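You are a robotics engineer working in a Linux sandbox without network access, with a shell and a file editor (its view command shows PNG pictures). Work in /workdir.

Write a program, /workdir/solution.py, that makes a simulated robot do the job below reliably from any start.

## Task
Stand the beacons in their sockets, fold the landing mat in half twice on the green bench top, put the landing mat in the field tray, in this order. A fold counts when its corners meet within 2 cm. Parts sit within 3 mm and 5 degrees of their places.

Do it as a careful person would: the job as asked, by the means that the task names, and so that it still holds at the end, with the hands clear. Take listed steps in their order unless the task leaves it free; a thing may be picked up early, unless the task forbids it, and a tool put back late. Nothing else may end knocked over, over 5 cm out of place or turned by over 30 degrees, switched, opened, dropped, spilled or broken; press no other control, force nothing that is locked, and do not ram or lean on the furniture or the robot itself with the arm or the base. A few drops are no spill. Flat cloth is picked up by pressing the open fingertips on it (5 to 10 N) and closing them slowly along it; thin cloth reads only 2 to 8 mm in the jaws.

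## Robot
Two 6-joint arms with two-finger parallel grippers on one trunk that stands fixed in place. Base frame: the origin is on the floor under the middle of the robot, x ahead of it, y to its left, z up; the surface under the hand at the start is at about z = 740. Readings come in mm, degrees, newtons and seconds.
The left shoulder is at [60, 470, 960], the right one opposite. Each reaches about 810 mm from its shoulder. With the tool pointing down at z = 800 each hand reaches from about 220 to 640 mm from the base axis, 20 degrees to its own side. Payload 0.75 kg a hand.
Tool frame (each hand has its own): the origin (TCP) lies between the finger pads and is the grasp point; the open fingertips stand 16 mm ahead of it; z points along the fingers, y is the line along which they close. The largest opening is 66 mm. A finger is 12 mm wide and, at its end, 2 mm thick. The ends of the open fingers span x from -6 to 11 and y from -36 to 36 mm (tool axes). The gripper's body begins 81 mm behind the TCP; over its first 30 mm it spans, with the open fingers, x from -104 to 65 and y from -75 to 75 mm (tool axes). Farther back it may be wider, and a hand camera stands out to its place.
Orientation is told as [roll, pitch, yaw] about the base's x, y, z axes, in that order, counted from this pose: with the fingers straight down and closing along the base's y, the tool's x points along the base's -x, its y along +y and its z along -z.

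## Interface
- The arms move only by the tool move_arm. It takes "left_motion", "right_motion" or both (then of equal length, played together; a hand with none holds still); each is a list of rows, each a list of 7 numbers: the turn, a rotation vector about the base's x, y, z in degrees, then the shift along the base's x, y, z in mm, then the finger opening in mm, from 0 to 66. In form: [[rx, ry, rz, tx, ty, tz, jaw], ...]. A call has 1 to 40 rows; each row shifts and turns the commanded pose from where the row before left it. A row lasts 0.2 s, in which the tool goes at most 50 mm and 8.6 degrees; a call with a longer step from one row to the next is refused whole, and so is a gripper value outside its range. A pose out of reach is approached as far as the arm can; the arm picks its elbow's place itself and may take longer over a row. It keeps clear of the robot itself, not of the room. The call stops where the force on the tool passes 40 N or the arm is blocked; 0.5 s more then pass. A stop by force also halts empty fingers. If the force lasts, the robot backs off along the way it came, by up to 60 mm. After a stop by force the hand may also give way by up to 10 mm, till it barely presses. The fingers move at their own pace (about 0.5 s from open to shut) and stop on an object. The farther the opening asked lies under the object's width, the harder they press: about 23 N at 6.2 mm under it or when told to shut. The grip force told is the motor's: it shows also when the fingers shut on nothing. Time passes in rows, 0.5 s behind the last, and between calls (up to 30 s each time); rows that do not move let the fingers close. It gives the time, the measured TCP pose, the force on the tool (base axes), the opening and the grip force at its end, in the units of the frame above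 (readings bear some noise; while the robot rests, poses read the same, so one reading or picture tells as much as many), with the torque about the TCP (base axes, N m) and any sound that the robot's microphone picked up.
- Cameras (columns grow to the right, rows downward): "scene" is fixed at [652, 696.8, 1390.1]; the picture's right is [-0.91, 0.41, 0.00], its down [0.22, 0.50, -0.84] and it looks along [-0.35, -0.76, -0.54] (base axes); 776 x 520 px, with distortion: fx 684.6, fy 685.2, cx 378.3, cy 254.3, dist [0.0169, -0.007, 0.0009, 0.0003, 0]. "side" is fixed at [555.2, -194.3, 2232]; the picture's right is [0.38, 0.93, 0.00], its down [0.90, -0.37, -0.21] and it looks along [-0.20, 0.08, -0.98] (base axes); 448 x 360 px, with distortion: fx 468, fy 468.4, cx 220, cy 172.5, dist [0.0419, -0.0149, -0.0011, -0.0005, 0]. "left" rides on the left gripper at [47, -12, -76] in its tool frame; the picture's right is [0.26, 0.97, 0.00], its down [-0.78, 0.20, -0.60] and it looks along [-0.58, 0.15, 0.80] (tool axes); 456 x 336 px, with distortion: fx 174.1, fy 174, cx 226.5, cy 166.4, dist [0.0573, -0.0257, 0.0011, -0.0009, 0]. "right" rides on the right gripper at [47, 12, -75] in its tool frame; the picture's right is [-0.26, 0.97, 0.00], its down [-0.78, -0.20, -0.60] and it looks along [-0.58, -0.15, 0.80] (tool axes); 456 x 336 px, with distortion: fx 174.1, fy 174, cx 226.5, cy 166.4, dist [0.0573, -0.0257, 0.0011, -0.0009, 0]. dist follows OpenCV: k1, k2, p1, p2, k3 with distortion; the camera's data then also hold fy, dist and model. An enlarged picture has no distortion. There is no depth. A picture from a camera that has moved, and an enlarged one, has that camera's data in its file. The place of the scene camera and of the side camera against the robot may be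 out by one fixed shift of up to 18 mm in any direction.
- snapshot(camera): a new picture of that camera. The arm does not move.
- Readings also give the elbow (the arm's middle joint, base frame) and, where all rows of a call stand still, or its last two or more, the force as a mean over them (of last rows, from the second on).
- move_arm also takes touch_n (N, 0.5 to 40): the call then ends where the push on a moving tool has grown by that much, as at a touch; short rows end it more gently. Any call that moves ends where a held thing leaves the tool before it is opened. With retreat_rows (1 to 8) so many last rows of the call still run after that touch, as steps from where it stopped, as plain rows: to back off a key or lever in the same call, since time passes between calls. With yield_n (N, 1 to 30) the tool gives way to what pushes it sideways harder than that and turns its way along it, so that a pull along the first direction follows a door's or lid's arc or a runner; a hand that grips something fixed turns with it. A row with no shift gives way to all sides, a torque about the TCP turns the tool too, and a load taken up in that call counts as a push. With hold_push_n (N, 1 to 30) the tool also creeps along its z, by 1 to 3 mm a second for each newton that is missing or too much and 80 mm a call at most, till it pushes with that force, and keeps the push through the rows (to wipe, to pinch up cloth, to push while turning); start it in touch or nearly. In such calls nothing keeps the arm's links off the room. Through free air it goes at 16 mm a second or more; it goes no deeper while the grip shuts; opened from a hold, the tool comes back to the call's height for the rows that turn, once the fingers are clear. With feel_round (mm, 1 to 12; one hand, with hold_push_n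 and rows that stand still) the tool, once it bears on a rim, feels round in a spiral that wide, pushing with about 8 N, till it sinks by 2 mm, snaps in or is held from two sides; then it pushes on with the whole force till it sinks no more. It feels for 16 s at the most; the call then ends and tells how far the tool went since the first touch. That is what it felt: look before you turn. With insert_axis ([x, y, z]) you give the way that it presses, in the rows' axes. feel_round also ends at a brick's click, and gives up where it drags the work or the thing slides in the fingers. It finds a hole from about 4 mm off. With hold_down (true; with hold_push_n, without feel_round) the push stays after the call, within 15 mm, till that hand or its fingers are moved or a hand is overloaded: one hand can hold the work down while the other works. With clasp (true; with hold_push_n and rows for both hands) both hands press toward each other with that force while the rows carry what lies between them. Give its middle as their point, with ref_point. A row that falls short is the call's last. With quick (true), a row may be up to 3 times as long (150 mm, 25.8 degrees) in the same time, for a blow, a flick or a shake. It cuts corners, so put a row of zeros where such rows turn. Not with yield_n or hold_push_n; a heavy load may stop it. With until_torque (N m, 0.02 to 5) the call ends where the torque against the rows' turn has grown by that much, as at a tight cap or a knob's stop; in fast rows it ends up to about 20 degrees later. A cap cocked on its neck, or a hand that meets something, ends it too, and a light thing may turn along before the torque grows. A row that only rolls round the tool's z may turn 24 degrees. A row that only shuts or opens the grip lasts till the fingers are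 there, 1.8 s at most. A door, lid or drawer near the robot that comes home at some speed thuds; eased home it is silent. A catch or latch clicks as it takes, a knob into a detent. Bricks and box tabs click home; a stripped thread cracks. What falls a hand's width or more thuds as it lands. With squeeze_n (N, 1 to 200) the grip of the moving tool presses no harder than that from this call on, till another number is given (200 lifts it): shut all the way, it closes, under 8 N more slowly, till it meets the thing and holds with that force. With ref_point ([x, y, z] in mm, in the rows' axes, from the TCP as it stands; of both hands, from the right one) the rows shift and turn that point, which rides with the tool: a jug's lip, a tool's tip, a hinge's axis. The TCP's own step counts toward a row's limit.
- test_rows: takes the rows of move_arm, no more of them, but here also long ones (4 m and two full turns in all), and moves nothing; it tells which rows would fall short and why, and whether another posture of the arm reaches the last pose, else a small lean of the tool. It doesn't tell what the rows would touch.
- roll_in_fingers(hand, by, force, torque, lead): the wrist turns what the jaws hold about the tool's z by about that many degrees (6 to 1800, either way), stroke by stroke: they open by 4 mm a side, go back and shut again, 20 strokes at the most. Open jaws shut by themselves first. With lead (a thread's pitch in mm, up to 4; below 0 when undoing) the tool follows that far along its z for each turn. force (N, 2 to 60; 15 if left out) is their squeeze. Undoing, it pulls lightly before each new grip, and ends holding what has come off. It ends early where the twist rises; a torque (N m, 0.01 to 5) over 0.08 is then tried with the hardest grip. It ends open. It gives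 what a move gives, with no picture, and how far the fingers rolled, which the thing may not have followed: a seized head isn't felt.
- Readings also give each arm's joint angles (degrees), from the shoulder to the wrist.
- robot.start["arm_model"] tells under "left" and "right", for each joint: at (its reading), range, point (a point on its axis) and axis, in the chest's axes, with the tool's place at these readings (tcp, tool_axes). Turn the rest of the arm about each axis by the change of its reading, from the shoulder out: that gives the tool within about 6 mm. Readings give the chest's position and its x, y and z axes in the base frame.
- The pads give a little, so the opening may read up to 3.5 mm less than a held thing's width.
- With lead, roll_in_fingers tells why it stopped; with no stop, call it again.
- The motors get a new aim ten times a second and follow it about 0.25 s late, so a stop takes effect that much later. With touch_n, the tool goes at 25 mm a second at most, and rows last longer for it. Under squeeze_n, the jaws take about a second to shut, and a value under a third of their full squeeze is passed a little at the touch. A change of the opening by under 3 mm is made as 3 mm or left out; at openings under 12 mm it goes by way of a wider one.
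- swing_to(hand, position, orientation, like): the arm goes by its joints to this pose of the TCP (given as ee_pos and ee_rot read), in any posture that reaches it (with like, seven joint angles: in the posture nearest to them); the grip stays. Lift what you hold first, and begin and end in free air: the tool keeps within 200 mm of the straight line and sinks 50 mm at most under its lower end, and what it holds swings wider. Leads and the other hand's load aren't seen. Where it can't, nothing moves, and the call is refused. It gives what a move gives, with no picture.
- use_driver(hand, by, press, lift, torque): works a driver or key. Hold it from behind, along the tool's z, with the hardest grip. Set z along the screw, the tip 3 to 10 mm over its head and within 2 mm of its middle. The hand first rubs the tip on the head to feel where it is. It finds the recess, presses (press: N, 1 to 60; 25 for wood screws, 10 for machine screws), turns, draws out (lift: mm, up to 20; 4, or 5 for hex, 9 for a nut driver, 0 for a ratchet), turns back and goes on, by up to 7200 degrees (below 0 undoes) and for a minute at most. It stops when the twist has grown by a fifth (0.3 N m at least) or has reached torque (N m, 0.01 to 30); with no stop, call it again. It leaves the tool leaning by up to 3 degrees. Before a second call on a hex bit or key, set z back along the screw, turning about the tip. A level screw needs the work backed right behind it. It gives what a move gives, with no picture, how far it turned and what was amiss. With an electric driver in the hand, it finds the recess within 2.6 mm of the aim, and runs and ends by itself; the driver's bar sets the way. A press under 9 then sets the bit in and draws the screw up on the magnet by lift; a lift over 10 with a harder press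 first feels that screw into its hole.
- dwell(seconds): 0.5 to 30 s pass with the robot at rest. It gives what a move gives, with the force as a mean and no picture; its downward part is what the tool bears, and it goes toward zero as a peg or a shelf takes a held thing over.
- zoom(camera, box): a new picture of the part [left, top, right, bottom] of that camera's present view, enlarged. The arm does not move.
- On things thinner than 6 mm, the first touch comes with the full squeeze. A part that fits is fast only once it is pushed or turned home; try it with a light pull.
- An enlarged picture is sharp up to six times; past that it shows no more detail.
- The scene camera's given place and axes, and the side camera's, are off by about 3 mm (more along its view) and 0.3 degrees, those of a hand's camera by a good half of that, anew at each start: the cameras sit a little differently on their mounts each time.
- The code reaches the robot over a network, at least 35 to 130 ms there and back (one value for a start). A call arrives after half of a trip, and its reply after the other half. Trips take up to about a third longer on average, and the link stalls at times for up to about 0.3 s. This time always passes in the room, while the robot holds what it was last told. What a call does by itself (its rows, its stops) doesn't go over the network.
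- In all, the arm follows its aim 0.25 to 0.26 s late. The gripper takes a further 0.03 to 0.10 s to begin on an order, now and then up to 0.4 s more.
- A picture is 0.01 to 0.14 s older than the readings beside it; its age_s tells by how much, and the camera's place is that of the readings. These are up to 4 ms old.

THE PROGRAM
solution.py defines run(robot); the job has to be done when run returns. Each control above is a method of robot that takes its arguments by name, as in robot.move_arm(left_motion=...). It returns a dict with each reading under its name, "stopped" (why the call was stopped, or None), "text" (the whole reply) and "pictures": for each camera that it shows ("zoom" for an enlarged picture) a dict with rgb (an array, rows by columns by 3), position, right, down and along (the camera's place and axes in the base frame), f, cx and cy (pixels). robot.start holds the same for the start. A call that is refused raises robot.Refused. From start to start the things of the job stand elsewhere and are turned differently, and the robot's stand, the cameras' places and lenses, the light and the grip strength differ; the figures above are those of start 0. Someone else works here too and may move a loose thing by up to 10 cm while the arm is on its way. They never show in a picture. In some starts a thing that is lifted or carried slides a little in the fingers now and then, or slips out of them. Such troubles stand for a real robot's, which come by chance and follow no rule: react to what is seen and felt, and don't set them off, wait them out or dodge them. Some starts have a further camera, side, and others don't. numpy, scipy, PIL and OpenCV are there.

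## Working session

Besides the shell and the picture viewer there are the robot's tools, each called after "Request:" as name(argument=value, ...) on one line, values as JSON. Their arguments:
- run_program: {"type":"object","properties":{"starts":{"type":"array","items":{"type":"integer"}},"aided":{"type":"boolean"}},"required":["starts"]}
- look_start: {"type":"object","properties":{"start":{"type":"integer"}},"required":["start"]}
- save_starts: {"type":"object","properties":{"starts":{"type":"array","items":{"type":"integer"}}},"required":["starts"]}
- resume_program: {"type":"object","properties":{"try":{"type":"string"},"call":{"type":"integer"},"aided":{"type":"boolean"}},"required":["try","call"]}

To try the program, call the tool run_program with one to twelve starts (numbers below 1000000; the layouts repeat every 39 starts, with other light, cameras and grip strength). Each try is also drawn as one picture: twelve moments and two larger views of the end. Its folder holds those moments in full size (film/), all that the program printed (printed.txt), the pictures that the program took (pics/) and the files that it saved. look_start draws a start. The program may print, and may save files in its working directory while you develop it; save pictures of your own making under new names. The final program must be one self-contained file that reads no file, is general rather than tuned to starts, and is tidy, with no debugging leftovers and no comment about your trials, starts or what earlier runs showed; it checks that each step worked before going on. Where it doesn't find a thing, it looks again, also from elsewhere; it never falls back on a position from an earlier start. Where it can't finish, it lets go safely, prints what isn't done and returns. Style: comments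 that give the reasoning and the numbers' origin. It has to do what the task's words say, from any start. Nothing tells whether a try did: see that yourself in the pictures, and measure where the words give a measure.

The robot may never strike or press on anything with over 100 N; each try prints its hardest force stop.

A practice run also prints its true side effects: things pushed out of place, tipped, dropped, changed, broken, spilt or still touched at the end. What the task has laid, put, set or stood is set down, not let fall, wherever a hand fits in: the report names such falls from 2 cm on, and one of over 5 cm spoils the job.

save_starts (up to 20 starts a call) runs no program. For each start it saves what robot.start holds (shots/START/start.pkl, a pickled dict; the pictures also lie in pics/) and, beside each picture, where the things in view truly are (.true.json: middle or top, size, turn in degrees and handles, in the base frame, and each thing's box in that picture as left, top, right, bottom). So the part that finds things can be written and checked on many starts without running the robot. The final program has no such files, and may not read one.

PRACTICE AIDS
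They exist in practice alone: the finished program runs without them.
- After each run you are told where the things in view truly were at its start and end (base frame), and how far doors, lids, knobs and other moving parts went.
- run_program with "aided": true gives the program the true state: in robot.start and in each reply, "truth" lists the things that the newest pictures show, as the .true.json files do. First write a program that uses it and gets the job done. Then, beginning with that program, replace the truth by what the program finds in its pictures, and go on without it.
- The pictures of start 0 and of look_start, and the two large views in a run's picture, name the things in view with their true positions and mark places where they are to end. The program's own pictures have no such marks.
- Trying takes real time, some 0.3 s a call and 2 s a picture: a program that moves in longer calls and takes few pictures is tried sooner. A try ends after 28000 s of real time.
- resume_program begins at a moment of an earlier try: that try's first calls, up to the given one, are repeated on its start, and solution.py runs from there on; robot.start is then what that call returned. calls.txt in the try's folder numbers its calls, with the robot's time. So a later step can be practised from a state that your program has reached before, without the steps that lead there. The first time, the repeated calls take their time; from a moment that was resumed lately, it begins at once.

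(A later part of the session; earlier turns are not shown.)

```bash
cd /workdir; cat src/20_vision.py; ls src
```

```text
# ---------------------------------------------------------------- pictures

GREEN, ORANGE, YELLOW, AMBER = range(4)   # bench, mat, sockets, beacon domes


class View:
    """A picture with its camera. `blind` marks pixels that show the robot itself."""

    def __init__(self, picture, name=""):
        self.name = name
        self.rgb = np.asarray(picture["rgb"])
        self.eye = np.array(picture["position"], float)
        self.axes = np.array([picture["right"], picture["down"], picture["along"]], float)
        self.f = np.array([picture["f"], picture.get("fy", picture["f"])], float)
        self.centre = np.array([picture["cx"], picture["cy"]], float)
        self.dist = np.array(picture.get("dist", np.zeros(5)), float)
        self.size = np.array(self.rgb.shape[1::-1])
        self.blind = np.zeros(self.rgb.shape[:2], bool)

    def correct(self, R, shift, pivot):
        """Turn the camera about `pivot` and shift it."""
        self.eye = pivot + shift + R @ (self.eye - pivot)
        self.axes = self.axes @ R.T

    def project(self, points):
        q = (np.asarray(points, float) - self.eye) @ self.axes.T
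        x, y = (q[..., k] / np.maximum(q[..., 2], 1e-3) for k in (0, 1))
        k1, k2, p1, p2, k3 = self.dist
        r = np.minimum(x * x + y * y, 3.0)    # the lens model folds back outside the picture
        gain = 1 + r * (k1 + r * (k2 + r * k3))
        uv = np.stack([x * gain + 2 * p1 * x * y + p2 * (r + 2 * x * x),
                       y * gain + p1 * (r + 2 * y * y) + 2 * p2 * x * y], -1) * self.f + self.centre
        return np.where((q[..., 2:] > 5) & (np.abs(x) + np.abs(y) < 6)[..., None], uv, -1e4)

    def rays(self, uv):
        K = np.array([[self.f[0], 0, self.centre[0]], [0, self.f[1], self.centre[1]], [0, 0, 1]])
        flat = cv2.undistortPoints(np.array(uv, float).reshape(-1, 1, 2), K, self.dist).reshape(-1, 2)
        return np.c_[flat, np.ones(len(flat))] @ self.axes

    def on_plane(self, uv, z=BENCH):
        d = self.rays(uv)
        return self.eye + d * ((z - self.eye[2]) / np.minimum(d[:, 2], -1e-3))[:, None]

    def inside(self, uv, margin=2):
        return ((uv >= margin) & (uv <= self.size - 1 - margin)).all(-1)

    def sees(self, points):
        uv = self.project(points)
        return self.inside(uv) & (self.sample(self.blind, uv) == 0)

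    @staticmethod
    def sample(image, uv):
        uv = np.asarray(uv, np.float32)
        grid = uv.reshape(len(uv), -1, 2)
        got = cv2.remap(np.asarray(image, np.float32), grid[..., 0], grid[..., 1], cv2.INTER_LINEAR,
                        borderMode=cv2.BORDER_REPLICATE)
        return got.reshape(uv.shape[:-1] + image.shape[2:])

    @cached_property
    def smooth(self):
        return balanced(cv2.GaussianBlur(self.rgb.astype(np.float32), (0, 0), 0.8))

    @cached_property
    def masks(self):
        return colour_masks(self.smooth)

    @cached_property
    def levels(self):
        """For each colour a measure that is linear in the pixel, so its steepest step is the edge."""
        r, g, b = np.moveaxis(self.smooth, 2, 0)
        return [2 * g - r - b, r - g, (r + g) / 2 - b, r - b]

    def edges_along(self, colour, uv, normal, reach):
        """From each pixel, the distance along its normal to the nearest place where the colour
        ends (nan where there is none within reach)."""
        t = np.arange(-reach - 3, reach + 4.0)
        line = uv[:, None] + normal[:, None] * t[:, None]
        level, there = self.sample(self.levels[colour], line), self.sample(self.masks[colour], line) > 0.5
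        bad = (self.sample(self.blind, line) > 0) | ~self.inside(line, 1)
        step = level[:, :-2] - level[:, 2:]
        before, here, after = step[:, 1:-3], step[:, 2:-2], step[:, 3:-1]
        ok = ((here >= before) & (here > after) & (here > np.maximum(0.2 * level[:, :-6], 4))
              & (there[:, :-6] | there[:, 1:-5]) & ~(there[:, 5:-1] & there[:, 6:]) & ~bad[:, :-6] & ~bad[:, 6:])
        offset = t[3:-3] + 0.5 * (before - after) / np.minimum(before + after - 2 * here, -1e-6)
        best = np.where(ok, np.abs(offset), np.inf).argmin(1)
        rows = np.arange(len(uv))
        return np.where(ok[rows, best], offset[rows, best], np.nan)


def log_ratios(rgb):
    """u = log(green / red) and v = log(green / blue), which brightness leaves alone, and the brightness."""
    r, g, b = np.moveaxis(np.asarray(rgb, np.float32) + 8, -1, 0)
    return np.log(g / r), np.log(g / b), np.maximum(r, g)


def balanced(rgb):
    """The picture without its camera's colour cast. A cast moves all colours along u + v = 0, and
    the bench, at (0.30, 0.14) in neutral light, shows by how much."""
    u, v, top = log_ratios(rgb[::4, ::4])
    bench = (u + v > 0.27) & (u > 0) & (v > -0.2) & (v < 0.5) & (top > 42)
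    cast = np.median((u - v)[bench]) / 2 - 0.08 if bench.mean() > 0.03 else 0.0
    return rgb * np.exp([cast, 0.0, -cast], dtype=np.float32)


def colour_masks(rgb):
    """Colour classes: the bench lies at u + v = 0.44, the mat at (-0.75, 0.65), the domes at
    u = -0.44 and the sockets at u = -0.2, both with v over 0.7."""
    u, v, top = log_ratios(rgb)
    return [(u + v > 0.27) & (u > 0.08) & (v > -0.1) & (v < 0.4) & (top > 42),
            (u < -0.42) & (v > 0.25) & (v < -1.45 * u) & (top > 75),
            (u > -0.33) & (u < 0) & (v > 0.5) & (top > 55),
            (u <= -0.29) & (v > 0.5) & (v > -1.55 * u) & (top > 48)]


def finger_shadow(view, pose, opening):
    """Pixels of a hand's picture that its own fingers cover: hulls of the tapering fingers, with
    a margin for the camera's mount."""
    mask = np.zeros(view.rgb.shape[:2], np.uint8)
    hull = np.array([(x, y, z) for xs, ys, z in (((-7, 8), (-1, 3), 17), ((-14, 19), (-1, 27), -45),
                                                 ((-14, 19), (-1, 27), -80)) for x in xs for y in ys], float)
    for sign in (-1, 1):
        points = (hull + [0, opening / 2, 0]) * [1, sign, 1]
        q = (points @ pose.R.T + pose.p - view.eye) @ view.axes.T
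        uv = q[:, :2] / np.maximum(q[:, 2:], 4) * view.f + view.centre
        cv2.fillConvexPoly(mask, cv2.convexHull(np.clip(uv, -5e3, 5e3).astype(np.int32)), 1)
    return cv2.dilate(mask, np.ones((9, 9), np.uint8)) > 0


def arm_shadow(view, balls):
    """Pixels whose sight of the bench the arms or the stand cut off (worked out on a coarse grid)."""
    w, h = view.size
    u, v = np.meshgrid(np.arange(2, w, 4.0), np.arange(2, h, 4.0))
    cut = hidden(view.eye, view.on_plane(np.c_[u.ravel(), v.ravel()]), balls).reshape(u.shape)
    return cv2.resize(cut.astype(np.uint8), (int(w), int(h)), interpolation=cv2.INTER_NEAREST) > 0


# A mark is a point on an edge where a colour ends: x, y, foot and top height of the wall that it
# belongs to (equal for flat edges), the normal (x, y) out of the colour, and the colour.

def edge_marks(view, colour, spacing=5.0):
    """Marks for the edges of a colour in a picture, taken to lie on the bench."""
    mask = cv2.morphologyEx(view.masks[colour].astype(np.uint8), cv2.MORPH_OPEN, np.ones((3, 3), np.uint8))
    rims = [c[:, 0].astype(float) for c in cv2.findContours(mask, cv2.RETR_LIST, cv2.CHAIN_APPROX_NONE)[0]
            if len(c) > 60]
    if not rims:
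        return np.zeros((0, 7))
    uv = np.vstack(rims)
    run = np.vstack([np.roll(c, -3, 0) - np.roll(c, 3, 0) for c in rims])
    straight = norm(run) > 5
    uv, normal = uv[straight], left_of(run[straight]) / norm(run[straight])[:, None]
    offset = view.edges_along(colour, uv, normal, 3)
    found = np.isfinite(offset)
    if not found.any():
        return np.zeros((0, 7))
    uv, normal = uv[found] + normal[found] * offset[found, None], normal[found]
    points = view.on_plane(uv, BENCH + 0.5)
    outward = left_of((view.on_plane(uv + left_of(normal), BENCH + 0.5) - points)[:, :2])
    outward *= np.sign((outward * (view.on_plane(uv + normal, BENCH + 0.5) - points)[:, :2]).sum(1))[:, None]
    marks = np.c_[points, points[:, 2], outward / np.maximum(norm(outward), 1e-9)[:, None], np.full(len(uv), colour)]
    return marks[np.unique(np.round(marks[:, :2] / spacing), axis=0, return_index=True)[1]]


def marks_in_picture(view, marks):
    """The marks' points as the camera sees them (a wall's foot where its face shows, else its
    top), their pixels, their normals in the picture and the pixels per mm across them."""
    outward = np.c_[marks[:, 4:6], np.zeros(len(marks))]
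    facing = ((view.eye[:2] - marks[:, :2]) * outward[:, :2]).sum(1) > 0
    points = np.c_[marks[:, :2], np.where(facing == (marks[:, 6] != GREEN), marks[:, 2], marks[:, 3])]
    uv = view.project(points)
    normal = left_of(view.project(points + np.cross(UP, outward)) - uv)
    normal /= np.maximum(norm(normal), 1e-9)[:, None]
    scale = (normal * (view.project(points + outward) - uv)).sum(1)
    return points, uv, normal * np.sign(scale)[:, None], np.abs(scale)


class Fit(NamedTuple):
    """A camera's correction (turn vector, shift), its standard errors, and which marks were in
    sight and which of those were met."""
    turn: np.ndarray
    shift: np.ndarray
    spread: np.ndarray
    in_sight: np.ndarray
    met: np.ndarray


def locate(view, marks, pivot, doubt, reaches=(30, 24, 16, 10, 6, 4, 4), slack=1.0, first=(0, 0, 0)):
    """The correction of a view's camera that lays the marks on the picture's edges. `doubt` holds
    the prior errors of the turn and of the shift; `slack` is how far (mm) a good mark may be off."""
    view.masks, view.levels     # worked out once, before the view is copied
    start, x = copy.copy(view), np.r_[first, np.zeros(3)]
    prior = np.diag(1 / np.concatenate([np.broadcast_to(d, 3) for d in doubt])**2.0)
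    information = prior

    def moved(by):
        other = copy.copy(start)
        other.correct(turn(by[:3]), by[3:], pivot)
        return other

    for reach in reaches:
        points, uv, normal, scale = marks_in_picture(moved(x), marks)
        in_sight = view.inside(uv, 4) & (view.sample(view.blind, uv) == 0)
        offset = np.full(len(marks), np.nan)
        for colour in np.unique(marks[in_sight, 6]).astype(int):
            some = in_sight & (marks[:, 6] == colour)
            offset[some] = view.edges_along(colour, uv[some], normal[some], reach)
        met = np.isfinite(offset)
        if met.sum() < 10:
            met[:] = False
            break
        points, normal, goal = points[met], normal[met], (uv + normal * offset[:, None])[met]
        noise = np.hypot(0.5, slack * scale[met])
        for _ in range(4):
            now = moved(x).project(points)
            miss = ((goal - now) * normal).sum(1)
            J = np.stack([((moved(x + d).project(points) - now) * normal).sum(1) / 0.05 for d in 0.05 * np.eye(6)], 1)
            # Geman-McClure weights drop raised cloth and wrong matches; neighbouring marks err
            # alike, so each counts as a tenth of a measurement.
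            weight = 0.1 / noise**2 / (1 + (miss / np.maximum(noise, reach / 6))**2)**2
            information = J.T @ (J * weight[:, None]) + prior
            x = x + np.linalg.solve(information, J.T @ (weight * miss) - prior @ x)
        met[met] = np.abs(miss) < 2 * noise
    return Fit(x[:3], x[3:], np.sqrt(np.diag(np.linalg.inv(information))), in_sight, met)


class Plan:
    """The bench seen from straight above at 1 mm a pixel, pieced together from views; the first
    view that shows a place paints it."""

    def __init__(self, views, low, high, z=BENCH + 1):
        self.low = np.floor(low)
        x, y = np.meshgrid(*(np.arange(a, b) for a, b in zip(self.low, high)))
        points = np.dstack([x, y, np.full(x.shape, z)])
        self.rgb, self.known = np.zeros(points.shape, np.float32), np.zeros(x.shape, bool)
        for view in views:
            uv = view.project(points)
            new = view.inside(uv) & (view.sample(view.blind, uv) == 0) & ~self.known
            self.rgb[new] = view.sample(view.smooth, uv)[new]
            self.known |= new
        self.masks = [mask & self.known for mask in colour_masks(self.rgb)]

    def at(self, image, xy):
        return View.sample(image, np.asarray(xy) - self.low)


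def disc(radius):
    return cv2.getStructuringElement(cv2.MORPH_ELLIPSE, (2 * radius + 1, 2 * radius + 1))


def morph(mask, operation, radius):
    return cv2.morphologyEx(mask.astype(np.uint8), operation, disc(radius)) > 0
05_dev.py
10_geometry.py
20_vision.py
22_kit.py
25_mat.py
30_rig.py
35_room.py
40_beacons.py
50_pinch.py
55_iron.py
60_fold.py
```

```bash
cd /workdir; cat src/22_kit.py src/40_beacons.py
```

```text
# ---------------------------------------------------------------- bench, beacons and tray in pictures

# Sizes measured in enlarged pictures.
BEACON_RADIUS, BEACON_HEIGHT, DOME_RADIUS, DOME_FOOT = 18.0, 59.0, 17.15, 28.0
SOCKET_PITCH, SOCKET_BORE, SOCKET_OUTSIDE = 72.0, 19.0, 23.0
TRAY_FLOOR, SOCKET_TOP, TRAY_RIM = BENCH + 4, BENCH + 19, BENCH + 28
TRAY_INSIDE, TRAY_WALL, SOCKETS_TO_MIDDLE = 240.0, 6.0, 153.0


def circle(count):
    return way(np.arange(count) * 360.0 / count).T


def lathe(profile):
    """Points on a round body, from (radius, height) pairs."""
    return np.vstack([np.c_[radius * circle(48), np.full(48, height)] for radius, height in profile])


DOME = lathe([(DOME_RADIUS, DOME_FOOT)] + [way(a) * DOME_RADIUS + [0, BEACON_HEIGHT - DOME_RADIUS]
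                                           for a in range(0, 91, 10)])
BEACON = np.vstack([DOME, lathe([(BEACON_RADIUS, 0), (BEACON_RADIUS, DOME_FOOT)])])
DOME_MIDDLE = 43.0   # height above the foot that the middle of the dome's silhouette stands for
GRIP_HEIGHT = 37.0   # of the TCP above the foot: the fingertips end 6 mm above a socket's rim


def blobs(mask, least):
    """Convex hulls of a mask's patches (which closes highlights and bores), with areas and middles."""
    found = []
    for rim in cv2.findContours(mask.astype(np.uint8), cv2.RETR_EXTERNAL, cv2.CHAIN_APPROX_SIMPLE)[0]:
        moments = cv2.moments(cv2.convexHull(rim))
        if moments["m00"] >= least:
            found.append((moments["m00"], np.array([moments["m10"], moments["m01"]]) / moments["m00"]))
    return found


def silhouette(view, points):
    return cv2.convexHull(view.project(points).astype(np.float32))


def shadow_of(view, points, margin=3):
    mask = np.zeros(view.blind.shape, np.uint8)
    cv2.fillConvexPoly(mask, np.round(silhouette(view, points)).astype(np.int32), 1)
    return morph(mask, cv2.MORPH_DILATE, margin)


def bench_marks(view):
    """Marks on the bench's own edges: those green edges that lie on the hull of all green."""
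    count, labels, stats, _ = cv2.connectedComponentsWithStats(
        morph(view.masks[GREEN], cv2.MORPH_OPEN, 2).astype(np.uint8))
    large = [k for k in range(1, count) if stats[k, cv2.CC_STAT_AREA] > 0.02 * labels.size]
    marks = edge_marks(view, GREEN, 12.0)
    if not large or not len(marks):
        return marks[:0]
    rim = cv2.convexHull(np.argwhere(np.isin(labels, large))[:, ::-1].astype(np.float32))
    hull = view.on_plane(rim[:, 0])[:, :2].astype(np.float32)
    depth = lambda xy: np.array([cv2.pointPolygonTest(hull, tuple(map(float, p)), True) for p in xy])
    here, inside = depth(marks[:, :2]), depth(marks[:, :2] - 20 * marks[:, 4:6])
    return marks[(np.abs(here) < 7) & (inside - here > 18)]


def find_domes(view):
    """Where on the bench beacons would stand to show the amber patches of a picture."""
    places = []
    for area, uv in blobs(morph(view.masks[AMBER] & ~view.blind, cv2.MORPH_OPEN, 1), 12):
        foot = view.on_plane(uv, BENCH + DOME_MIDDLE)[0] - DOME_MIDDLE * UP
        if foot[0] > STAND_FRONT and norm(foot) < 1400:
            share = area / max(cv2.contourArea(silhouette(view, foot + DOME)), 1)
            if 0.35 < share < 2.2:
                places.append(foot)
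    return places


def fit_dome(view, foot, height_doubt):
    """The foot of an upright beacon, from its dome's outline; None if the outline doesn't match.
    One picture tells the height only by the dome's size, so it is tied to the guess."""
    view = copy.copy(view)
    view.blind = np.zeros_like(view.blind)      # a held dome stands in front of the fingers
    normals, guess = circle(36), np.array(foot, float)
    foot, prior = guess.copy(), np.diag(1 / np.array([30.0, 30.0, height_doubt])**2)
    for reach in (16, 10, 6, 4, 3):
        points = foot + DOME[(view.project(foot + DOME) @ normals.T).argmax(0)]
        uv = view.project(points)
        offset = view.edges_along(AMBER, uv, normals, reach)
        met = np.isfinite(offset)
        if met.sum() < 10:
            return None
        J = np.stack([((view.project(points + d) - uv) * normals).sum(1) for d in np.eye(3)], 1)[met]
        weight = 1 / (1 + (offset[met] / max(1.0, reach / 3))**2)**2
        foot += np.linalg.solve(J.T @ (J * weight[:, None]) + prior,
                                J.T @ (weight * offset[met]) - prior @ (foot - guess))
    log_dome(view, foot, uv[met] + normals[met] * offset[met, None], offset[met])  #DEV
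    return foot if (np.abs(offset[met]) < 1.5).sum() >= max(10, 0.7 * met.sum()) else None


def find_lying(view, near, tray):
    """The point GRIP_HEIGHT along a fallen beacon's axis and the level direction toward its dome;
    None if no beacon lies near there. Seen from above, only a fallen one shows its black base."""
    floor = TRAY_FLOOR if tray.covers(near) else BENCH
    ignored = np.any([view.blind] + [shadow_of(view, wall, 1) for wall in tray.walls()], axis=0)
    domes = [view.on_plane(uv, floor + BEACON_RADIUS)[0]
             for _, uv in blobs(morph(view.masks[AMBER] & ~view.blind, cv2.MORPH_OPEN, 1), 60)]
    dome = min(domes, key=lambda p: norm((p - near)[:2]), default=None)
    if dome is None or norm((dome - near)[:2]) > 60:
        return None
    ways = circle(72)

    def pixels(alongs, acrosses):
        xy = np.stack([dome[:2] + a * ways + b * left_of(ways) for a in alongs for b in acrosses], 1)
        return view.project(np.dstack([xy, np.full(xy.shape[:2], dome[2])]))

    def darkness(uv):
        """The base is grey-black, with little over half the light of the tray's floor; shadows
        on the bench stay green."""
        u, v, light = log_ratios(view.sample(view.smooth, uv))
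        dark = np.clip((0.9 - light / usual) / 0.25, 0, 1) * (np.abs(u + v) < 0.25)
        return (dark * (view.sample(ignored, uv) == 0)).mean(1)

    usual = np.percentile(log_ratios(view.sample(view.smooth, pixels([36], [0])))[2], 65)
    base = darkness(pixels((22, 28, 34, 39), (-13, -5, 5, 13)))
    # Other dark things go on sideways; and the dome is square where the base joins it.
    score = (base - 0.5 * darkness(pixels((24, 34), (-26, 26)))
             + 0.5 * view.sample(view.masks[AMBER], pixels((8, 11, 14), (-14, 14))).mean(1))
    score = cv2.blur(np.tile(score, 3), (1, 5))[72:144, 0]
    say('  lying? %.2f %.2f' % (base[score.argmax()], score.max()))  #DEV
    if base[score.argmax()] < 0.5:
        return None
    weight = np.clip(score - 0.7 * score.max(), 0, None) * (ways @ ways[score.argmax()] > 0.5)
    axis = -unit(weight @ ways)
    return dome - (DOME_MIDDLE - GRIP_HEIGHT) * at_height(axis, 0), axis


class Tray(NamedTuple):
    """The middle socket's place and the level direction from it into the tray."""
    origin: np.ndarray
    ahead: np.ndarray

    @property
    def sockets(self):
        return [at_height(self.origin + k * SOCKET_PITCH * left_of(self.ahead), TRAY_FLOOR) for k in (-1, 0, 1)]

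    @property
    def middle(self):
        return self.origin + SOCKETS_TO_MIDDLE * self.ahead

    def covers(self, xy, margin=0.0):
        d = np.asarray(xy)[..., :2] - self.middle
        along, across, half = d @ self.ahead, d @ left_of(self.ahead), TRAY_INSIDE / 2 + TRAY_WALL + margin
        return (np.abs(across) < half) & (along < half) & (along > -half - 54)

    def walls(self):
        half = TRAY_INSIDE / 2
        return [np.array([at_height(self.middle + far * out + along * left_of(out), z) for far in (half, half + TRAY_WALL)
                          for along in (-half, half) for z in (BENCH, TRAY_RIM)])
                for out in (self.ahead, -self.ahead, left_of(self.ahead), -left_of(self.ahead))]

    def marks(self):
        """The rings' outer and inner walls, and the three outer walls that stand on the bench."""
        rows = [[*(socket[:2] + radius * out), TRAY_FLOOR, SOCKET_TOP, *(sense * out), YELLOW]
                for socket in self.sockets for radius, sense in ((SOCKET_OUTSIDE, 1), (SOCKET_BORE, -1))
                for out in circle(20)]
        rows += [[*(self.middle + (TRAY_INSIDE / 2 + TRAY_WALL) * out + along * left_of(out)), BENCH, TRAY_RIM, *-out, GREEN]
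                 for out in (self.ahead, left_of(self.ahead), -left_of(self.ahead)) for along in range(-110, 111, 11)]
        return np.array(rows)


def find_tray(view, low, high):
    """The tray, roughly, by the row of three yellow rings that fits the plan best."""
    plan = Plan([view], low, high, SOCKET_TOP - 2)
    r, g, b = np.moveaxis(plan.rgb, 2, 0)
    yellow = np.clip((np.minimum(r, g) - b) / (np.maximum(r, g) + 10), 0, 0.35)
    ring, around = np.zeros((2, 71, 71), np.float32)
    cv2.circle(ring, (35, 35), int((SOCKET_BORE + SOCKET_OUTSIDE) / 2), 1, 3)
    cv2.circle(around, (35, 35), int(SOCKET_OUTSIDE) + 7, 1, 3)
    score = cv2.GaussianBlur(cv2.filter2D(yellow, -1, ring / ring.sum() - around / around.sum()), (0, 0), 1.5)
    best, tray = 0.04, None       # clean rings score 0.15 to 0.3, the mat's print under 0.03
    for ahead in way(np.arange(-70.0, 71)).T:
        ends = [cv2.warpAffine(score, np.c_[np.eye(2), k * SOCKET_PITCH * left_of(ahead)], score.shape[::-1])
                for k in (-1, 1)]
        row = (np.min([score, *ends], axis=0) + np.mean([score, *ends], axis=0)) / 2
        row[np.min([score, *ends], axis=0) < 0.02] = 0
        if row.max() > best:
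            best, tray = row.max(), Tray(plan.low + np.unravel_index(row.argmax(), row.shape)[::-1], ahead)
    say('  tray score %.2f' % best)  #DEV
    return tray


def fit_tray(view, tray):
    """The tray's place on the bench that lays its marks on the picture's edges, or None. The
    camera is fitted to the tray, and the tray is then moved the opposite way."""
    fit = locate(view, tray.marks(), at_height(tray.origin, BENCH), ((1e-3, 1e-3, 3.0), (6.0, 6.0, 1e-3)), (6, 4, 3, 3))
    if fit.met.sum() < max(30, 0.3 * fit.in_sight.sum()):
        return None
    back = turn(-fit.turn)[:2, :2]
    return Tray(tray.origin - back @ fit.shift[:2], back @ tray.ahead)


# ---------------------------------------------------------------- step 1: the beacons

BEACON_JAWS = 58.0     # 11 mm to spare each side, yet clear of a neighbour 70 mm away
SLIDE = 16.0           # a beacon that slides in the fingers catches again this much lower, by its round top
LOW_CARRY = TRAY_RIM + SLIDE + 3            # a carried foot clears the tray and the mat's ridge ...
HIGH_CARRY = BENCH + BEACON_HEIGHT + 22     # ... or also the standing beacons
RIGHTING_LEAN = -32.0  # a fallen beacon is taken at this lean and stands a quarter turn later: at
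                       # both ends the hand's body clears the bench by 15 mm or more
DOWN = [0.0, 0.0, -1.0]


def distance_to_leg(point, a, b):
    share = np.clip((point - a) @ (b - a) / max((b - a) @ (b - a), 1e-9), 0, 1)
    return norm(point - a - share * (b - a))


class Beacons:
    """Takes the beacons to their sockets with the right hand, which alone reaches the tray."""

    def __init__(self, rig, room):
        self.rig, self.room = rig, room
        self.grip = np.zeros(3)     # the held beacon's foot in tool axes
        self.lean = 0.0             # the hand's lean with that beacon upright
        self.width = 0.0            # the opening that goes with that grip
        self.unseen_slide = False
        self.others = []

    def free_sockets(self):
        return [socket for socket in self.room.tray.sockets
                if all(norm((foot - socket)[:2]) > 8 for foot in self.room.beacons)]

    def loose(self):
        return [foot for foot in self.room.beacons
                if all(norm((foot - socket)[:2]) > 8 for socket in self.room.tray.sockets)]

    def run(self):
        rig, room = self.rig, self.room
        for _ in range(14):
            room.look_at_beacons()
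            if not self.free_sockets():
                return
            if not self.loose():
                raise Trouble("a beacon was not found")
            try:
                fallen = self.take(min(self.loose(), key=lambda p: norm(p[:2] - room.tray.origin)))
                if fallen:
                    self.pick_up(*fallen)
                elif self.lean > 20 or not self.seat():
                    self.set_aside()
            except Trouble as trouble:
                print("Trying again:", trouble)
                say("TROUBLE", trouble)  #DEV
            self.let_go()
            rig.park(["right"])
            room.look_at_tray()
        raise Trouble("the beacons would not go into their sockets")

    def grasp_for(self, foot):
        """The most upright grasp within reach whose fingers keep clear of the other things."""
        def cost(heading, lean):
            pose = Pose(foot + GRIP_HEIGHT * UP, tool_axes(heading, lean))
            fingers = foot[:2] + np.outer([-42, -32, 32, 42], left_of(way(heading)))
            gap = min([norm(fingers - other[:2]).min() - BEACON_RADIUS for other in self.others] + [30.0])
            return (2 * abs(lean) + 0.1 * abs(heading) + 3 * (30 - gap) + 50 * self.room.tray.covers(fingers, 4).any()
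                    + 50 * max(0, 20 - reach_to_spare("right", pose)) + 50 * max(0, 12 - stand_clearance(pose)))
        return min(itertools.product(range(-60, 91, 15), range(-30, 46, 5)), key=lambda c: cost(*c))

    def take(self, foot):
        """Come down in stages and look at each: the beacon may be moved while the hand is on its
        way. If it turns out to have fallen over, tell how it lies instead of taking it."""
        rig, room = self.rig, self.room
        self.others = [other for other in room.beacons if other is not foot]
        heights, stage = (130.0, 50.0, 0.0), 0
        for _ in range(12):
            if stage == 0:
                heading, self.lean = self.grasp_for(foot)
                say('TAKE', rnd(foot), heading, self.lean)  #DEV
            goal = Pose(foot + (GRIP_HEIGHT + heights[stage]) * UP, tool_axes(heading, self.lean))
            if rig.go({"right": goal}, step=(48.0, 25.0, 12.0)[stage], jaws={"right": BEACON_JAWS}):
                raise Trouble("the hand met something on its way to a beacon")
            if stage:
                rig.settle({"right": goal}, within=(3.0, 2.0)[stage - 1], degrees=1.0, tries=2)
            view, _ = rig.hand_view("right", room.marks)
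            fallen = stage == 0 and find_lying(view, foot, room.tray)
            if fallen:
                return fallen
            before = foot
            fits = (fit_dome(view, guess, 3.0) for guess in [before] + find_domes(view))
            foot = next((fit for fit in fits if fit is not None and norm(fit - before) < 130
                         and all(norm(fit - other) > 25 for other in self.others)), None)
            if foot is None:
                raise Trouble("the beacon is no longer where it stood")
            off = rig.pose("right").R.T @ (foot + GRIP_HEIGHT * UP - rig.pose("right").p)
            if norm(foot - before) > (25, 10, 10)[stage]:
                rig.go({"right": rig.pose("right").shifted(max(heights[1] - heights[stage], 0) * UP)})
                stage = 0
            elif stage < 2:
                stage += 1
            elif (np.abs(off) < [3, 4, 3]).all():
                break
        else:
            raise Trouble("the hand did not come to rest round the beacon")
        self.shut_on(foot)
        return None

    def shut_on(self, foot):
        self.rig.play({"right": [(np.zeros(3), np.zeros(3), jaw) for jaw in (48, 42, 37, 25)]})
        pose = self.rig.pose("right")
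        self.grip, self.width, self.unseen_slide = pose.R.T @ (foot - pose.p), self.rig.opening("right"), False
        self.check_hold()

    def pick_up(self, point, axis):
        """Stand a fallen beacon on the bench. If it lies awkwardly for that, only lay it down
        again where the next attempt will find it handy."""
        rig, room = self.rig, self.room
        spot = room.free_spot(room.tray.middle + [0, 200])
        off = wrap(heading_of(axis) - heading_of(point - SHOULDER["right"]))
        pose = Pose(point, tool_axes(heading_of(axis), RIGHTING_LEAN))
        handy = abs(off) < 115 and reach_to_spare("right", pose) > 15 and stand_clearance(pose) > 10
        say('FALLEN', rnd(point), rnd(axis, 2), handy)  #DEV
        lean = RIGHTING_LEAN if handy else 0.0
        reverse = 180 * (not handy and abs(off) > 90)      # keeps the wrist off its end stop
        for height, step in ((70, 40.0), (35, 15.0), (3, 10.0)):
            goal = Pose(point + height * UP, reaching("right", point, tool_axes(heading_of(axis) + reverse, lean)).R)
            if rig.go({"right": goal}, step=step, jaws={"right": BEACON_JAWS - 6}):
                break
            if height == 70:    # it may have rolled on
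                point, axis = find_lying(rig.hand_view("right", room.marks)[0], point, room.tray) or (point, axis)
            else:
                rig.settle({"right": goal}, within=3.0, degrees=2.0, tries=2)
        self.shut_on(point - GRIP_HEIGHT * at_height(axis, 0))
        rig.lift(["right"], 85)
        if handy:
            self.lean = 90 + RIGHTING_LEAN
            rig.go({"right": self.holding_at(at_height(spot, HIGH_CARRY))}, step=30.0)
            rig.go({"right": self.holding_at(spot + 14 * UP)}, step=12.0)
        else:
            R = tool_axes(heading_of(spot - SHOULDER["right"]) + 80 - reverse)
            rig.follow({"right": [Pose(at_height(spot, z), R) for z in (HIGH_CARRY + 25, BENCH + 34)]}, step=20.0)
        self.check_hold()
        self.press_down(14)

    def check_hold(self):
        """The opening is steady to 0.3 mm; it narrows by 2 mm when the beacon slides."""
        opening = self.rig.opening("right")
        if abs(opening - 2 * DOME_RADIUS) > 5:
            raise Trouble("the beacon is not in the fingers")
        if opening < self.width - 1.2:
            self.grip = self.grip + SLIDE * tool_axes(0, self.lean).T @ DOWN
            self.width, self.unseen_slide = opening, True
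            say('  SLID', opening)  #DEV

    def held_foot(self):
        pose = self.rig.pose("right")
        return pose.p + pose.R @ self.grip

    def holding_at(self, foot):
        """The pose that has the held beacon upright with its foot there."""
        R = tool_axes(heading_of(self.room.tray.ahead), self.lean)
        return Pose(foot - R @ self.grip, R)

    def carry(self, *places):
        """Lift and carry over the places, as low as what stands on the way allows."""
        stops = [self.held_foot()[:2]] + [place[:2] for place in places]
        crowded = any(distance_to_leg(other[:2], a, b) < 65 for other in self.others for a, b in zip(stops, stops[1:]))
        z = HIGH_CARRY if crowded else LOW_CARRY
        for _ in range(3):      # the soft joints lag behind a lift
            if self.held_foot()[2] < z - 6:
                self.rig.go({"right": self.rig.pose("right").shifted((z - self.held_foot()[2]) * UP)}, step=20.0)
        self.check_hold()
        self.rig.follow({"right": [self.holding_at(at_height(place, z)) for place in places]}, step=30.0)
        self.check_hold()

    def look_at_load(self):
        """Find the held beacon anew (it may slide in the fingers); also tell whether the sockets
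        are where they were."""
        self.check_hold()
        marks = self.room.marks
        view, fit = self.rig.hand_view("right", marks, self.held_foot() + BEACON)
        view.masks[AMBER] |= view.masks[YELLOW]      # the dome's rim mirrors the green bench
        fits = (fit_dome(view, self.held_foot() + off * UP, 3.0) for off in (0, -7, 7))
        foot = next((foot for foot in fits if foot is not None), None)
        if foot is not None:
            pose = self.rig.pose("right")
            self.grip, self.unseen_slide = pose.R.T @ (foot - pose.p), False
        say('  grip', rnd(self.grip, 1))  #DEV
        return fit is not None and fit.met[marks[:, 6] == YELLOW].sum() >= 15

    def seat(self):
        """Stand the held beacon in the farthest free socket; tells whether it went in."""
        rig, room = self.rig, self.room
        for _ in range(3):
            socket = self.free_sockets()[0]
            say('SEAT', rnd(socket, 1))  #DEV
            self.carry(socket[:2] + 75 * room.tray.ahead, socket)
            if self.look_at_load():
                break
            rig.park(["right"])
            room.look_at_tray()
            room.look_at_beacons()
        else:
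            return False
        aim = socket[:2]
        for attempt in range(4):
            if self.unseen_slide or (attempt and self.grip[2] > GRIP_HEIGHT + 7):      # held by its top, it pivots
                return False
            rig.settle({"right": self.holding_at(at_height(aim, TRAY_RIM + 18))}, within=3.0, degrees=1.0, tries=2)
            self.sink_to(aim)
            if self.held_foot()[2] > SOCKET_TOP - 2:      # on the rim
                self.look_at_load()
                aim = aim - 0.5 * np.clip((self.held_foot() - socket)[:2], -3, 3)
                say('  RIM', rnd(self.held_foot() - socket, 1))  #DEV
                if attempt < 2:
                    continue
                self.press_down(12, feel_round=3)
            for _ in range(2):
                if self.held_foot()[2] > TRAY_FLOOR + 2:
                    self.press_down(10)
            self.look_at_load()
            say('  SEATED?', rnd(self.held_foot() - socket, 1))  #DEV
            if self.held_foot()[2] < TRAY_FLOOR + 5:
                return True
        return False

    def sink_to(self, aim):
        """The bore leaves 1 mm all round, but whenever the wrist reverses, its friction tilts the
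        hand by a degree, 4 mm at the foot. So the hand only ever sinks, and steers as it does."""
        free = None
        for height in (17, 12, 8, 5, 2.5, -4, -9):
            if height in (12, 5, 2.5):
                self.look_at_load()
            foot = self.held_foot()
            drop = np.clip(foot[2] - SOCKET_TOP - height, 1.5, 12 if height > 0 else 6.5)
            sideways = np.clip(aim - foot[:2], -0.8 * drop, 0.8 * drop) * (height > -9)
            self.rig.play({"right": [(np.zeros(3), at_height(sideways, -drop), self.rig.jaw["right"])]})
            say('   foot', rnd(self.held_foot() - at_height(aim, SOCKET_TOP), 1))  #DEV
            force = self.rig.readings["right_force"][2]
            free = force if free is None else free
            if force > free + 14:      # more than the joints' friction: it bears on the ring
                break

    def press_down(self, rows, **options):
        self.rig.hold_still(["right"], rows, hold_push_n=7, insert_axis=DOWN, **options)

    def set_aside(self):
        """Stand the held beacon on the bench near the tray, to take it again with a fresh, upright grip."""
        spot = self.room.free_spot(self.room.tray.middle + [0, 200])
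        self.carry(spot)
        self.rig.go({"right": self.holding_at(spot + 10 * UP)}, step=12.0)
        self.press_down(14)

    def let_go(self):
        rig = self.rig
        rig.play({"right": [(np.zeros(3), np.zeros(3), jaw) for jaw in (42, BEACON_JAWS)]})
        rig.go({"right": rig.pose("right").shifted(80 * UP)}, step=25.0)
```

```bash
cd /workdir; cat dev/kv.py; ls runs/030_start1 | tr '\n' ' '; for s in 1 17 3 6 7 20 11 14 16 19 24 33; do echo "== $s"; grep -E "^(VAR|FOLD1|F2=|IN=|  (DOWN|SHUT|EASED))" runs/030_start$s/log.txt | cut -c1-200; done
```

```text
#!/usr/bin/env python3
"""kv.py ncols width view_index pkl... -> view/a.png (view_index may be a comma list; pN = plan of view N)"""
import sys, pickle, cv2, numpy as np, os
exec(open('/workdir/dev/lib.py').read())
def load(f):
    d = pickle.load(open(f, 'rb')); vs = []
    for w in d['views']:
        v = View.__new__(View); v.__dict__.update(w); vs.append(v)
    d['views'] = vs; return d
if __name__ == '__main__':
    nc, w, idx = int(sys.argv[1]), int(sys.argv[2]), sys.argv[3].split(','); ims = []
    for f in sys.argv[4:]:
        d = load(f)
        for i in idx:
            if i[0] == 'p':
                v = d['views'][int(i[1:])]; o = d['own'][:, :2]; c = (o.min(0) + o.max(0)) / 2; h = np.array([max(130, np.ptp(o[:, 0]) / 2 + 50), max(130, np.ptp(o[:, 1]) / 2 + 40)])
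                if 'fold1' in f: c[0] += 70
                if 'fold2' in f or 'gath' in f or 'end' in f: c += [60, -60]
                P = Plan([v], c - h, c + h); im = np.clip(P.rgb, 0, 255).astype(np.uint8)
                for k, p in enumerate(o): cv2.circle(im, tuple(int(x) for x in p - P.low), 2, [(0, 0, 255), (0, 255, 255), (255, 0, 255), (255, 255, 0)][k], -1)
                im = np.ascontiguousarray(im.transpose(1, 0, 2)[::-1, ::-1])
            else: im = d['views'][int(i)].rgb
            im = cv2.resize(im[..., ::-1], (w, int(im.shape[0] * w / im.shape[1])), interpolation=cv2.INTER_AREA if w < im.shape[1] else cv2.INTER_CUBIC)
            cv2.putText(im, f.split('/')[-2].split('start')[-1] + ' ' + os.path.basename(f)[:-4], (3, 14), 0, 0.45, (0, 255, 255), 1); ims.append(im)
    H = max(i.shape[0] for i in ims); ims = [np.pad(i, ((0, H - i.shape[0]), (0, 0), (0, 0))) for i in ims]
    while len(ims) % nc: ims.append(np.zeros_like(ims[0]))
    cv2.imwrite('/workdir/view/a.png', np.vstack([np.hstack(ims[r:r + nc]) for r in range(0, len(ims), nc)]))
calls.txt d001_fit_scene.png d002_mat.png d003_fit_right.png d004_fit_right_BAD.png d005_fit_right_BAD.png d006_fit_right.png d007_fit_right.png d008_fit_right.png d009_fit_right.png d010_fit_right.png d011_fit_right.png d012_fit_right.png d013_fit_right.png d014_fit_right.png d015_fit_right.png d016_fit_right.png d017_fit_right.png d018_fit_right.png d019_fit_right.png d020_fit_right.png d021_fit_right.png d022_fit_right.png d023_fit_right.png d024_fit_right.png d025_fit_right.png d026_fit_right.png d027_fit_right.png d028_fit_right.png d029_fit_right.png d030_fit_right.png d031_fit_right.png d032_fit_right_BAD.png d033_fit_right_BAD.png d034_fit_right_BAD.png d035_fit_right_BAD.png d036_fit_right_BAD.png d037_fit_right_BAD.png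 d038_fit_right_BAD.png d039_fit_right_BAD.png d040_fit_right_BAD.png d041_fit_right_BAD.png d042_fit_right_BAD.png d043_fit_right_BAD.png d044_fit_right.png d045_fit_right_BAD.png d046_fit_right_BAD.png d047_fit_right_BAD.png d048_fit_right_BAD.png d049_fit_right_BAD.png d050_fit_right_BAD.png d051_fit_right_BAD.png d052_fit_right_BAD.png d053_fit_right_BAD.png d054_fit_right_BAD.png d055_fit_right_BAD.png d056_fit_right_BAD.png d057_fit_right_BAD.png d058_fit_right_BAD.png d059_fit_right_BAD.png d060_fit_right_BAD.png d061_fit_right_BAD.png d062_fit_right_BAD.png d063_fit_right_BAD.png d064_fit_right_BAD.png d065_fit_right_BAD.png d066_fit_right_BAD.png d067_fit_right_BAD.png d068_fit_right_BAD.png d069_fit_right_BAD.png d070_fit_right_BAD.png d071_fit_right_BAD.png d072_fit_right_BAD.png d073_fit_right_BAD.png d074_fit_right_BAD.png d075_fit_right_BAD.png d076_fit_right_BAD.png d077_fit_right_BAD.png d078_fit_right_BAD.png d079_fit_right_BAD.png d080_fit_right_BAD.png d081_fit_right_BAD.png d082_fit_right_BAD.png d083_fit_right_BAD.png d084_fit_right_BAD.png d085_fit_right_BAD.png d086_fit_right_BAD.png d087_fit_right_BAD.png d088_fit_right_BAD.png d089_fit_right_BAD.png d090_fit_right_BAD.png d091_fit_right_BAD.png d092_fit_right_BAD.png d093_fit_right_BAD.png d094_fit_right_BAD.png d095_fit_right_BAD.png d096_fit_right_BAD.png d097_fit_right_BAD.png d098_fit_right_BAD.png d099_fit_right_BAD.png d100_fit_right_BAD.png d101_fit_right_BAD.png d102_fit_right_BAD.png d103_fit_right_BAD.png d104_fit_right_BAD.png d105_fit_right_BAD.png d106_fit_right_BAD.png d107_fit_right_BAD.png d108_fit_right_BAD.png d109_fit_right_BAD.png d110_fit_right_BAD.png d111_fit_right_BAD.png d112_fit_right_BAD.png d113_fit_right_BAD.png d114_fit_right_BAD.png d115_fit_right_BAD.png d116_fit_right_BAD.png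 d117_fit_right_BAD.png d118_fit_right_BAD.png d119_fit_right_BAD.png d120_fit_right_BAD.png d121_fit_right_BAD.png d122_fit_right_BAD.png d123_fit_right_BAD.png d124_fit_right_BAD.png d125_fit_right_BAD.png d126_fit_right_BAD.png d127_fit_right_BAD.png d128_fit_right_BAD.png d129_fit_right_BAD.png d130_fit_right_BAD.png d131_fit_right_BAD.png d132_fit_right_BAD.png d133_fit_right_BAD.png d134_fit_right_BAD.png d135_fit_right_BAD.png d136_fit_right_BAD.png d137_fit_right_BAD.png d138_fit_right_BAD.png d139_fit_right_BAD.png d140_fit_right_BAD.png film film.png log.txt pics printed.txt solution.py == 1
VAR inset 13.0 low 9 jaws2 66.0 second (11, 14, 40) over 58
== 17
VAR inset 13.0 low 4 jaws2 66.0 second (6, 22, 54) over 58
FOLD1 err [-1, -1, 1] [13, 15, 11] open 0.44
  DOWN [[-10, 318, 1], [18, -15, 14], [9, -30, 0], [-8, 317, 0]] tips [415, -77, 0] spread 349
  SHUT 2.2 [[-14, 283, 2], [13, -2, 19], [3, -2, 1], [-15, 286, 0]] tips [415, -73, 0] spread 289
  EASED [[-5, 278, 2], [14, -2, 38], [4, -3, 20], [-9, 281, 0]] tips [414, -73, 20] spread 287
F2= [[1, -1, 2], [8, 15, 1], [-9, -5, 15], [-1, -8, 0]] at [419, 99] spread 30 flat 26 open 0.19
IN= [[-25, 7, 6], [20, 14, 13], [10, -15, 16], [-4, -6, 4]] at [477, -422] spread 46 flat 46 open 0.15
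== 3
VAR inset 13.0 low 9 jaws2 66.0 second (9, 3, 0) over 44
FOLD1 err [3, -4, 6] [9, 12, 6] open 0.45
  DOWN [[-4, 320, 6], [13, -18, 8], [6, -30, 1], [-8, 323, 0]] tips [459, -73, 0] spread 353
  SHUT 2.2 [[-12, 281, 8], [11, -1, 23], [3, 2, 2], [-13, 284, 0]] tips [457, -67, 0] spread 287
  EASED [[-7, 274, 7], [11, -1, 44], [3, 2, 22], [-9, 276, 0]] tips [459, -67, 21] spread 281
F2= [[8, -13, 1], [-8, 27, 9], [-7, 2, 15], [8, -15, 0]] at [433, 93] spread 46 flat 45 open 0.21
IN= [[-21, 5, 4], [19, 11, 4], [20, -9, 16], [-18, -7, 4]] at [467, -422] spread 44 flat 42 open 0.17
== 6
VAR inset 13.0 low 4 jaws2 56.0 second (11, 14, 40) over 44
FOLD1 err [-2, -9, 2] [-5, 0, 1] open 0.43
  DOWN [[-35, 313, 2], [9, -21, 9], [17, -18, 0], [-31, 320, 0]] tips [431, -83, 0] spread 344
  SHUT 1.6 [[-58, 279, 3], [-6, -4, 10], [13, -2, 4], [-52, 288, 1]] tips [432, -78, 1] spread 296
  EASED [[-57, 277, 2], [-5, -4, 27], [13, -2, 21], [-50, 286, 0]] tips [432, -81, 17] spread 296
F2= [[-26, 13, 0], [14, -8, 4], [28, -15, 9], [-15, 10, 0]] at [401, 72] spread 61 flat 60 open 0.2
IN= [[-25, 5, 5], [8, -1, 8], [29, -14, 15], [-12, 10, 4]] at [473, -417] spread 59 flat 58 open 0.17
== 7
VAR inset 13.0 low 9 jaws2 56.0 second (6, 22, 54) over 58
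FOLD1 err [-2, -11, 7] [0, 16, 5] open 0.45
  DOWN [[3, 313, 4], [20, -9, 4], [20, -26, 0], [7, 321, 0]] tips [440, -80, 0] spread 347
  SHUT 2.0 [[-14, 285, 3], [6, -2, 11], [17, -2, 7], [-7, 295, 2]] tips [439, -75, 1] spread 298
  EASED [[-7, 279, 1], [6, -2, 32], [17, -2, 27], [-2, 288, 0]] tips [441, -75, 21] spread 292
F2= [[2, -2, 1], [-10, 1, 3], [3, 1, 8], [6, 1, 0]] at [423, 61] spread 16 flat 16 open 0.19
IN= [[4, -2, 5], [-9, 0, 5], [5, -4, 15], [-1, 7, 4]] at [494, -408] spread 18 flat 15 open 0.18
== 20
VAR inset 13.0 low 4 jaws2 56.0 second (9, 3, 0) over 58
FOLD1 err [-7, -5, 11] [-18, 0, 6] open 0.46
  DOWN [[-6, 321, 11], [1, -24, 11], [17, -25, 0], [2, 324, 0]] tips [435, -83, 0] spread 350
  SHUT 1.9 [[-9, 290, 10], [1, -2, 6], [14, -2, 6], [-2, 295, 0]] tips [435, -79, 0] spread 297
  EASED [[-3, 287, 11], [1, -2, 24], [14, -1, 24], [5, 291, 0]] tips [435, -81, 19] spread 293
F2= [[4, -6, 1], [-16, 6, 16], [3, 7, 11], [9, -6, 0]] at [429, 85] spread 32 flat 28 open 0.22
IN= [[-8, -4, 4], [-10, 9, 17], [9, 5, 13], [9, -11, 4]] at [492, -452] spread 31 flat 28 open 0.2
== 11
VAR inset 9.0 low 9 jaws2 66.0 second (11, 14, 40) over 44
FOLD1 err [1, -5, 1] [-5, 6, 13] open 0.47
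  DOWN [[0, 307, 1], [11, -24, 15], [16, -30, 0], [0, 312, 0]] tips [455, -75, 0] spread 343
  SHUT 2.1 [[-12, 276, 1], [14, 0, 15], [11, 0, 1], [-11, 282, 0]] tips [455, -71, 1] spread 283
  EASED [[-8, 272, 1], [15, 0, 34], [12, 1, 20], [-9, 277, 0]] tips [454, -72, 21] spread 281
F2= [[5, -4, 1], [-6, 10, 9], [-7, -3, 15], [7, -3, 0]] at [420, 68] spread 21 flat 18 open 0.2
IN= [[-6, 11, 4], [2, 16, 9], [18, -16, 18], [-15, -10, 4]] at [440, -378] spread 39 flat 36 open 0.16
== 14
VAR inset 9.0 low 4 jaws2 66.0 second (6, 22, 54) over 44
FOLD1 err [17, -7, 0] [15, 15, 8] open 0.46
  DOWN [[6, 317, 0], [9, -19, 8], [-6, -35, 0], [-9, 322, 0]] tips [431, -89, 0] spread 357
  SHUT 1.9 [[-25, 289, 0], [-3, -1, 24], [-6, -11, 0], [-31, 291, 0]] tips [432, -83, 0] spread 304
  EASED [[-25, 286, 0], [-3, -1, 42], [-11, -25, 0], [-31, 291, 0]] tips [432, -84, 19] spread 317
F2= [[16, 14, 0], [-3, 12, 16], [-16, -36, 2], [4, 10, 0]] at [381, 72] spread 59 flat 59 open 0.2
IN= [[-6, 25, 4], [10, 3, 18], [-2, -37, 9], [-2, 9, 4]] at [427, -446] spread 62 flat 62 open 0.17
== 16
VAR inset 9.0 low 9 jaws2 66.0 second (9, 3, 0) over 58
FOLD1 err [-5, -10, 4] [20, 8, 11] open 0.42
  DOWN [[-22, 315, 4], [15, -22, 15], [-4, -33, 0], [-16, 325, 0]] tips [405, -70, 0] spread 358
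  SHUT 1.8 [[-30, 277, 4], [11, -5, 20], [-11, -55, 4], [-32, 293, 3]] tips [404, -66, 0] spread 348
  EASED [[-20, 272, 4], [11, -4, 39], [-16, -59, 22], [-29, 290, 3]] tips [404, -68, 19] spread 350
F2= [[21, 6, 4], [6, 50, 5], [-39, -74, 25], [13, 17, 0]] at [367, 45] spread 133 flat 132 open 0.21
== 19
VAR inset 9.0 low 4 jaws2 56.0 second (11, 14, 40) over 58
FOLD1 err [-2, -8, 3] [12, 9, 2] open 0.47
  DOWN [[-1, 318, 8], [14, -18, 3], [7, -25, 0], [1, 326, 6]] tips [435, -85, 0] spread 352
  SHUT 2.1 [[-10, 280, 7], [15, -3, 15], [6, -1, 1], [-2, 288, 8]] tips [436, -78, 1] spread 291
  EASED [[-4, 277, 5], [16, -2, 34], [7, -1, 20], [4, 284, 5]] tips [436, -80, 18] spread 287
F2= [[-8, -14, 1], [5, 30, 4], [4, 2, 8], [0, -19, 0]] at [433, 88] spread 50 flat 49 open 0.22
IN= [[-26, -1, 6], [-10, 44, 5], [39, -18, 7], [-3, -26, 4]] at [460, -393] spread 79 flat 79 open 0.21
== 24
VAR inset 9.0 low 9 jaws2 56.0 second (6, 22, 54) over 44
FOLD1 err [-2, -4, 7] [-17, 4, 1] open 0.45
  DOWN [[16, 320, 7], [-4, -21, 12], [15, -27, 0], [19, 323, 0]] tips [410, -88, 0] spread 350
  SHUT 2.1 [[-9, 293, 1], [4, -3, 26], [12, -2, 0], [0, 299, 0]] tips [410, -83, 0] spread 303
  EASED [[-4, 290, 2], [4, -3, 43], [12, -2, 17], [5, 294, 0]] tips [408, -85, 17] spread 300
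F2= [[-8, 25, 0], [-5, -33, 20], [7, -14, 5], [6, 22, 0]] at [405, 72] spread 62 flat 59 open 0.18
IN= [[-15, 19, 5], [8, -22, 39], [17, -18, 6], [-9, 21, 4]] at [479, -416] spread 59 flat 50 open 0.16
== 33
VAR inset 9.0 low 4 jaws2 56.0 second (9, 3, 0) over 44
FOLD1 err [2, -13, 4] [22, 6, 5] open 0.39
  DOWN [[-32, 325, 4], [15, -12, 9], [-6, -16, 0], [-31, 338, 0]] tips [400, -79, 0] spread 355
  SHUT 1.9 [[-45, 295, 6], [4, -1, 15], [-8, -2, 0], [-37, 311, 0]] tips [400, -75, 0] spread 316
  EASED [[-32, 291, 6], [4, -2, 33], [-7, -3, 19], [-26, 306, 0]] tips [400, -77, 19] spread 312
F2= [[11, -19, 5], [-14, 40, 0], [-12, -11, 6], [16, -10, 0]] at [358, 105] spread 64 flat 64 open 0.21
IN= [[12, -10, 9], [-32, 35, 10], [10, -11, 8], [9, -14, 4]] at [448, -393] spread 64 flat 64 open 0.19
```

```bash
cd /workdir; ls runs/030_start7/*.pkl; python3 dev/kv.py 3 600 1 $(for s in 7 20 11 19 24 3; do ls runs/030_start$s/k*_F1.pkl; done); cp view/a.png view/b.png;  python3 dev/kv.py 3 600 1 $(for s in 7 20 11 19 24 3; do ls runs/030_start$s/k*_F2.pkl; done)
```

```text
runs/030_start7/k01_LAID.pkl
runs/030_start7/k02_BEFORE.pkl
runs/030_start7/k03_WIPED.pkl
runs/030_start7/k04_F1.pkl
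runs/030_start7/k05_DRAWN.pkl
runs/030_start7/k06_BEFORE.pkl
runs/030_start7/k07_WIPED.pkl
runs/030_start7/k08_F2.pkl
runs/030_start7/k09_SPINE.pkl
runs/030_start7/k10_IN.pkl
```

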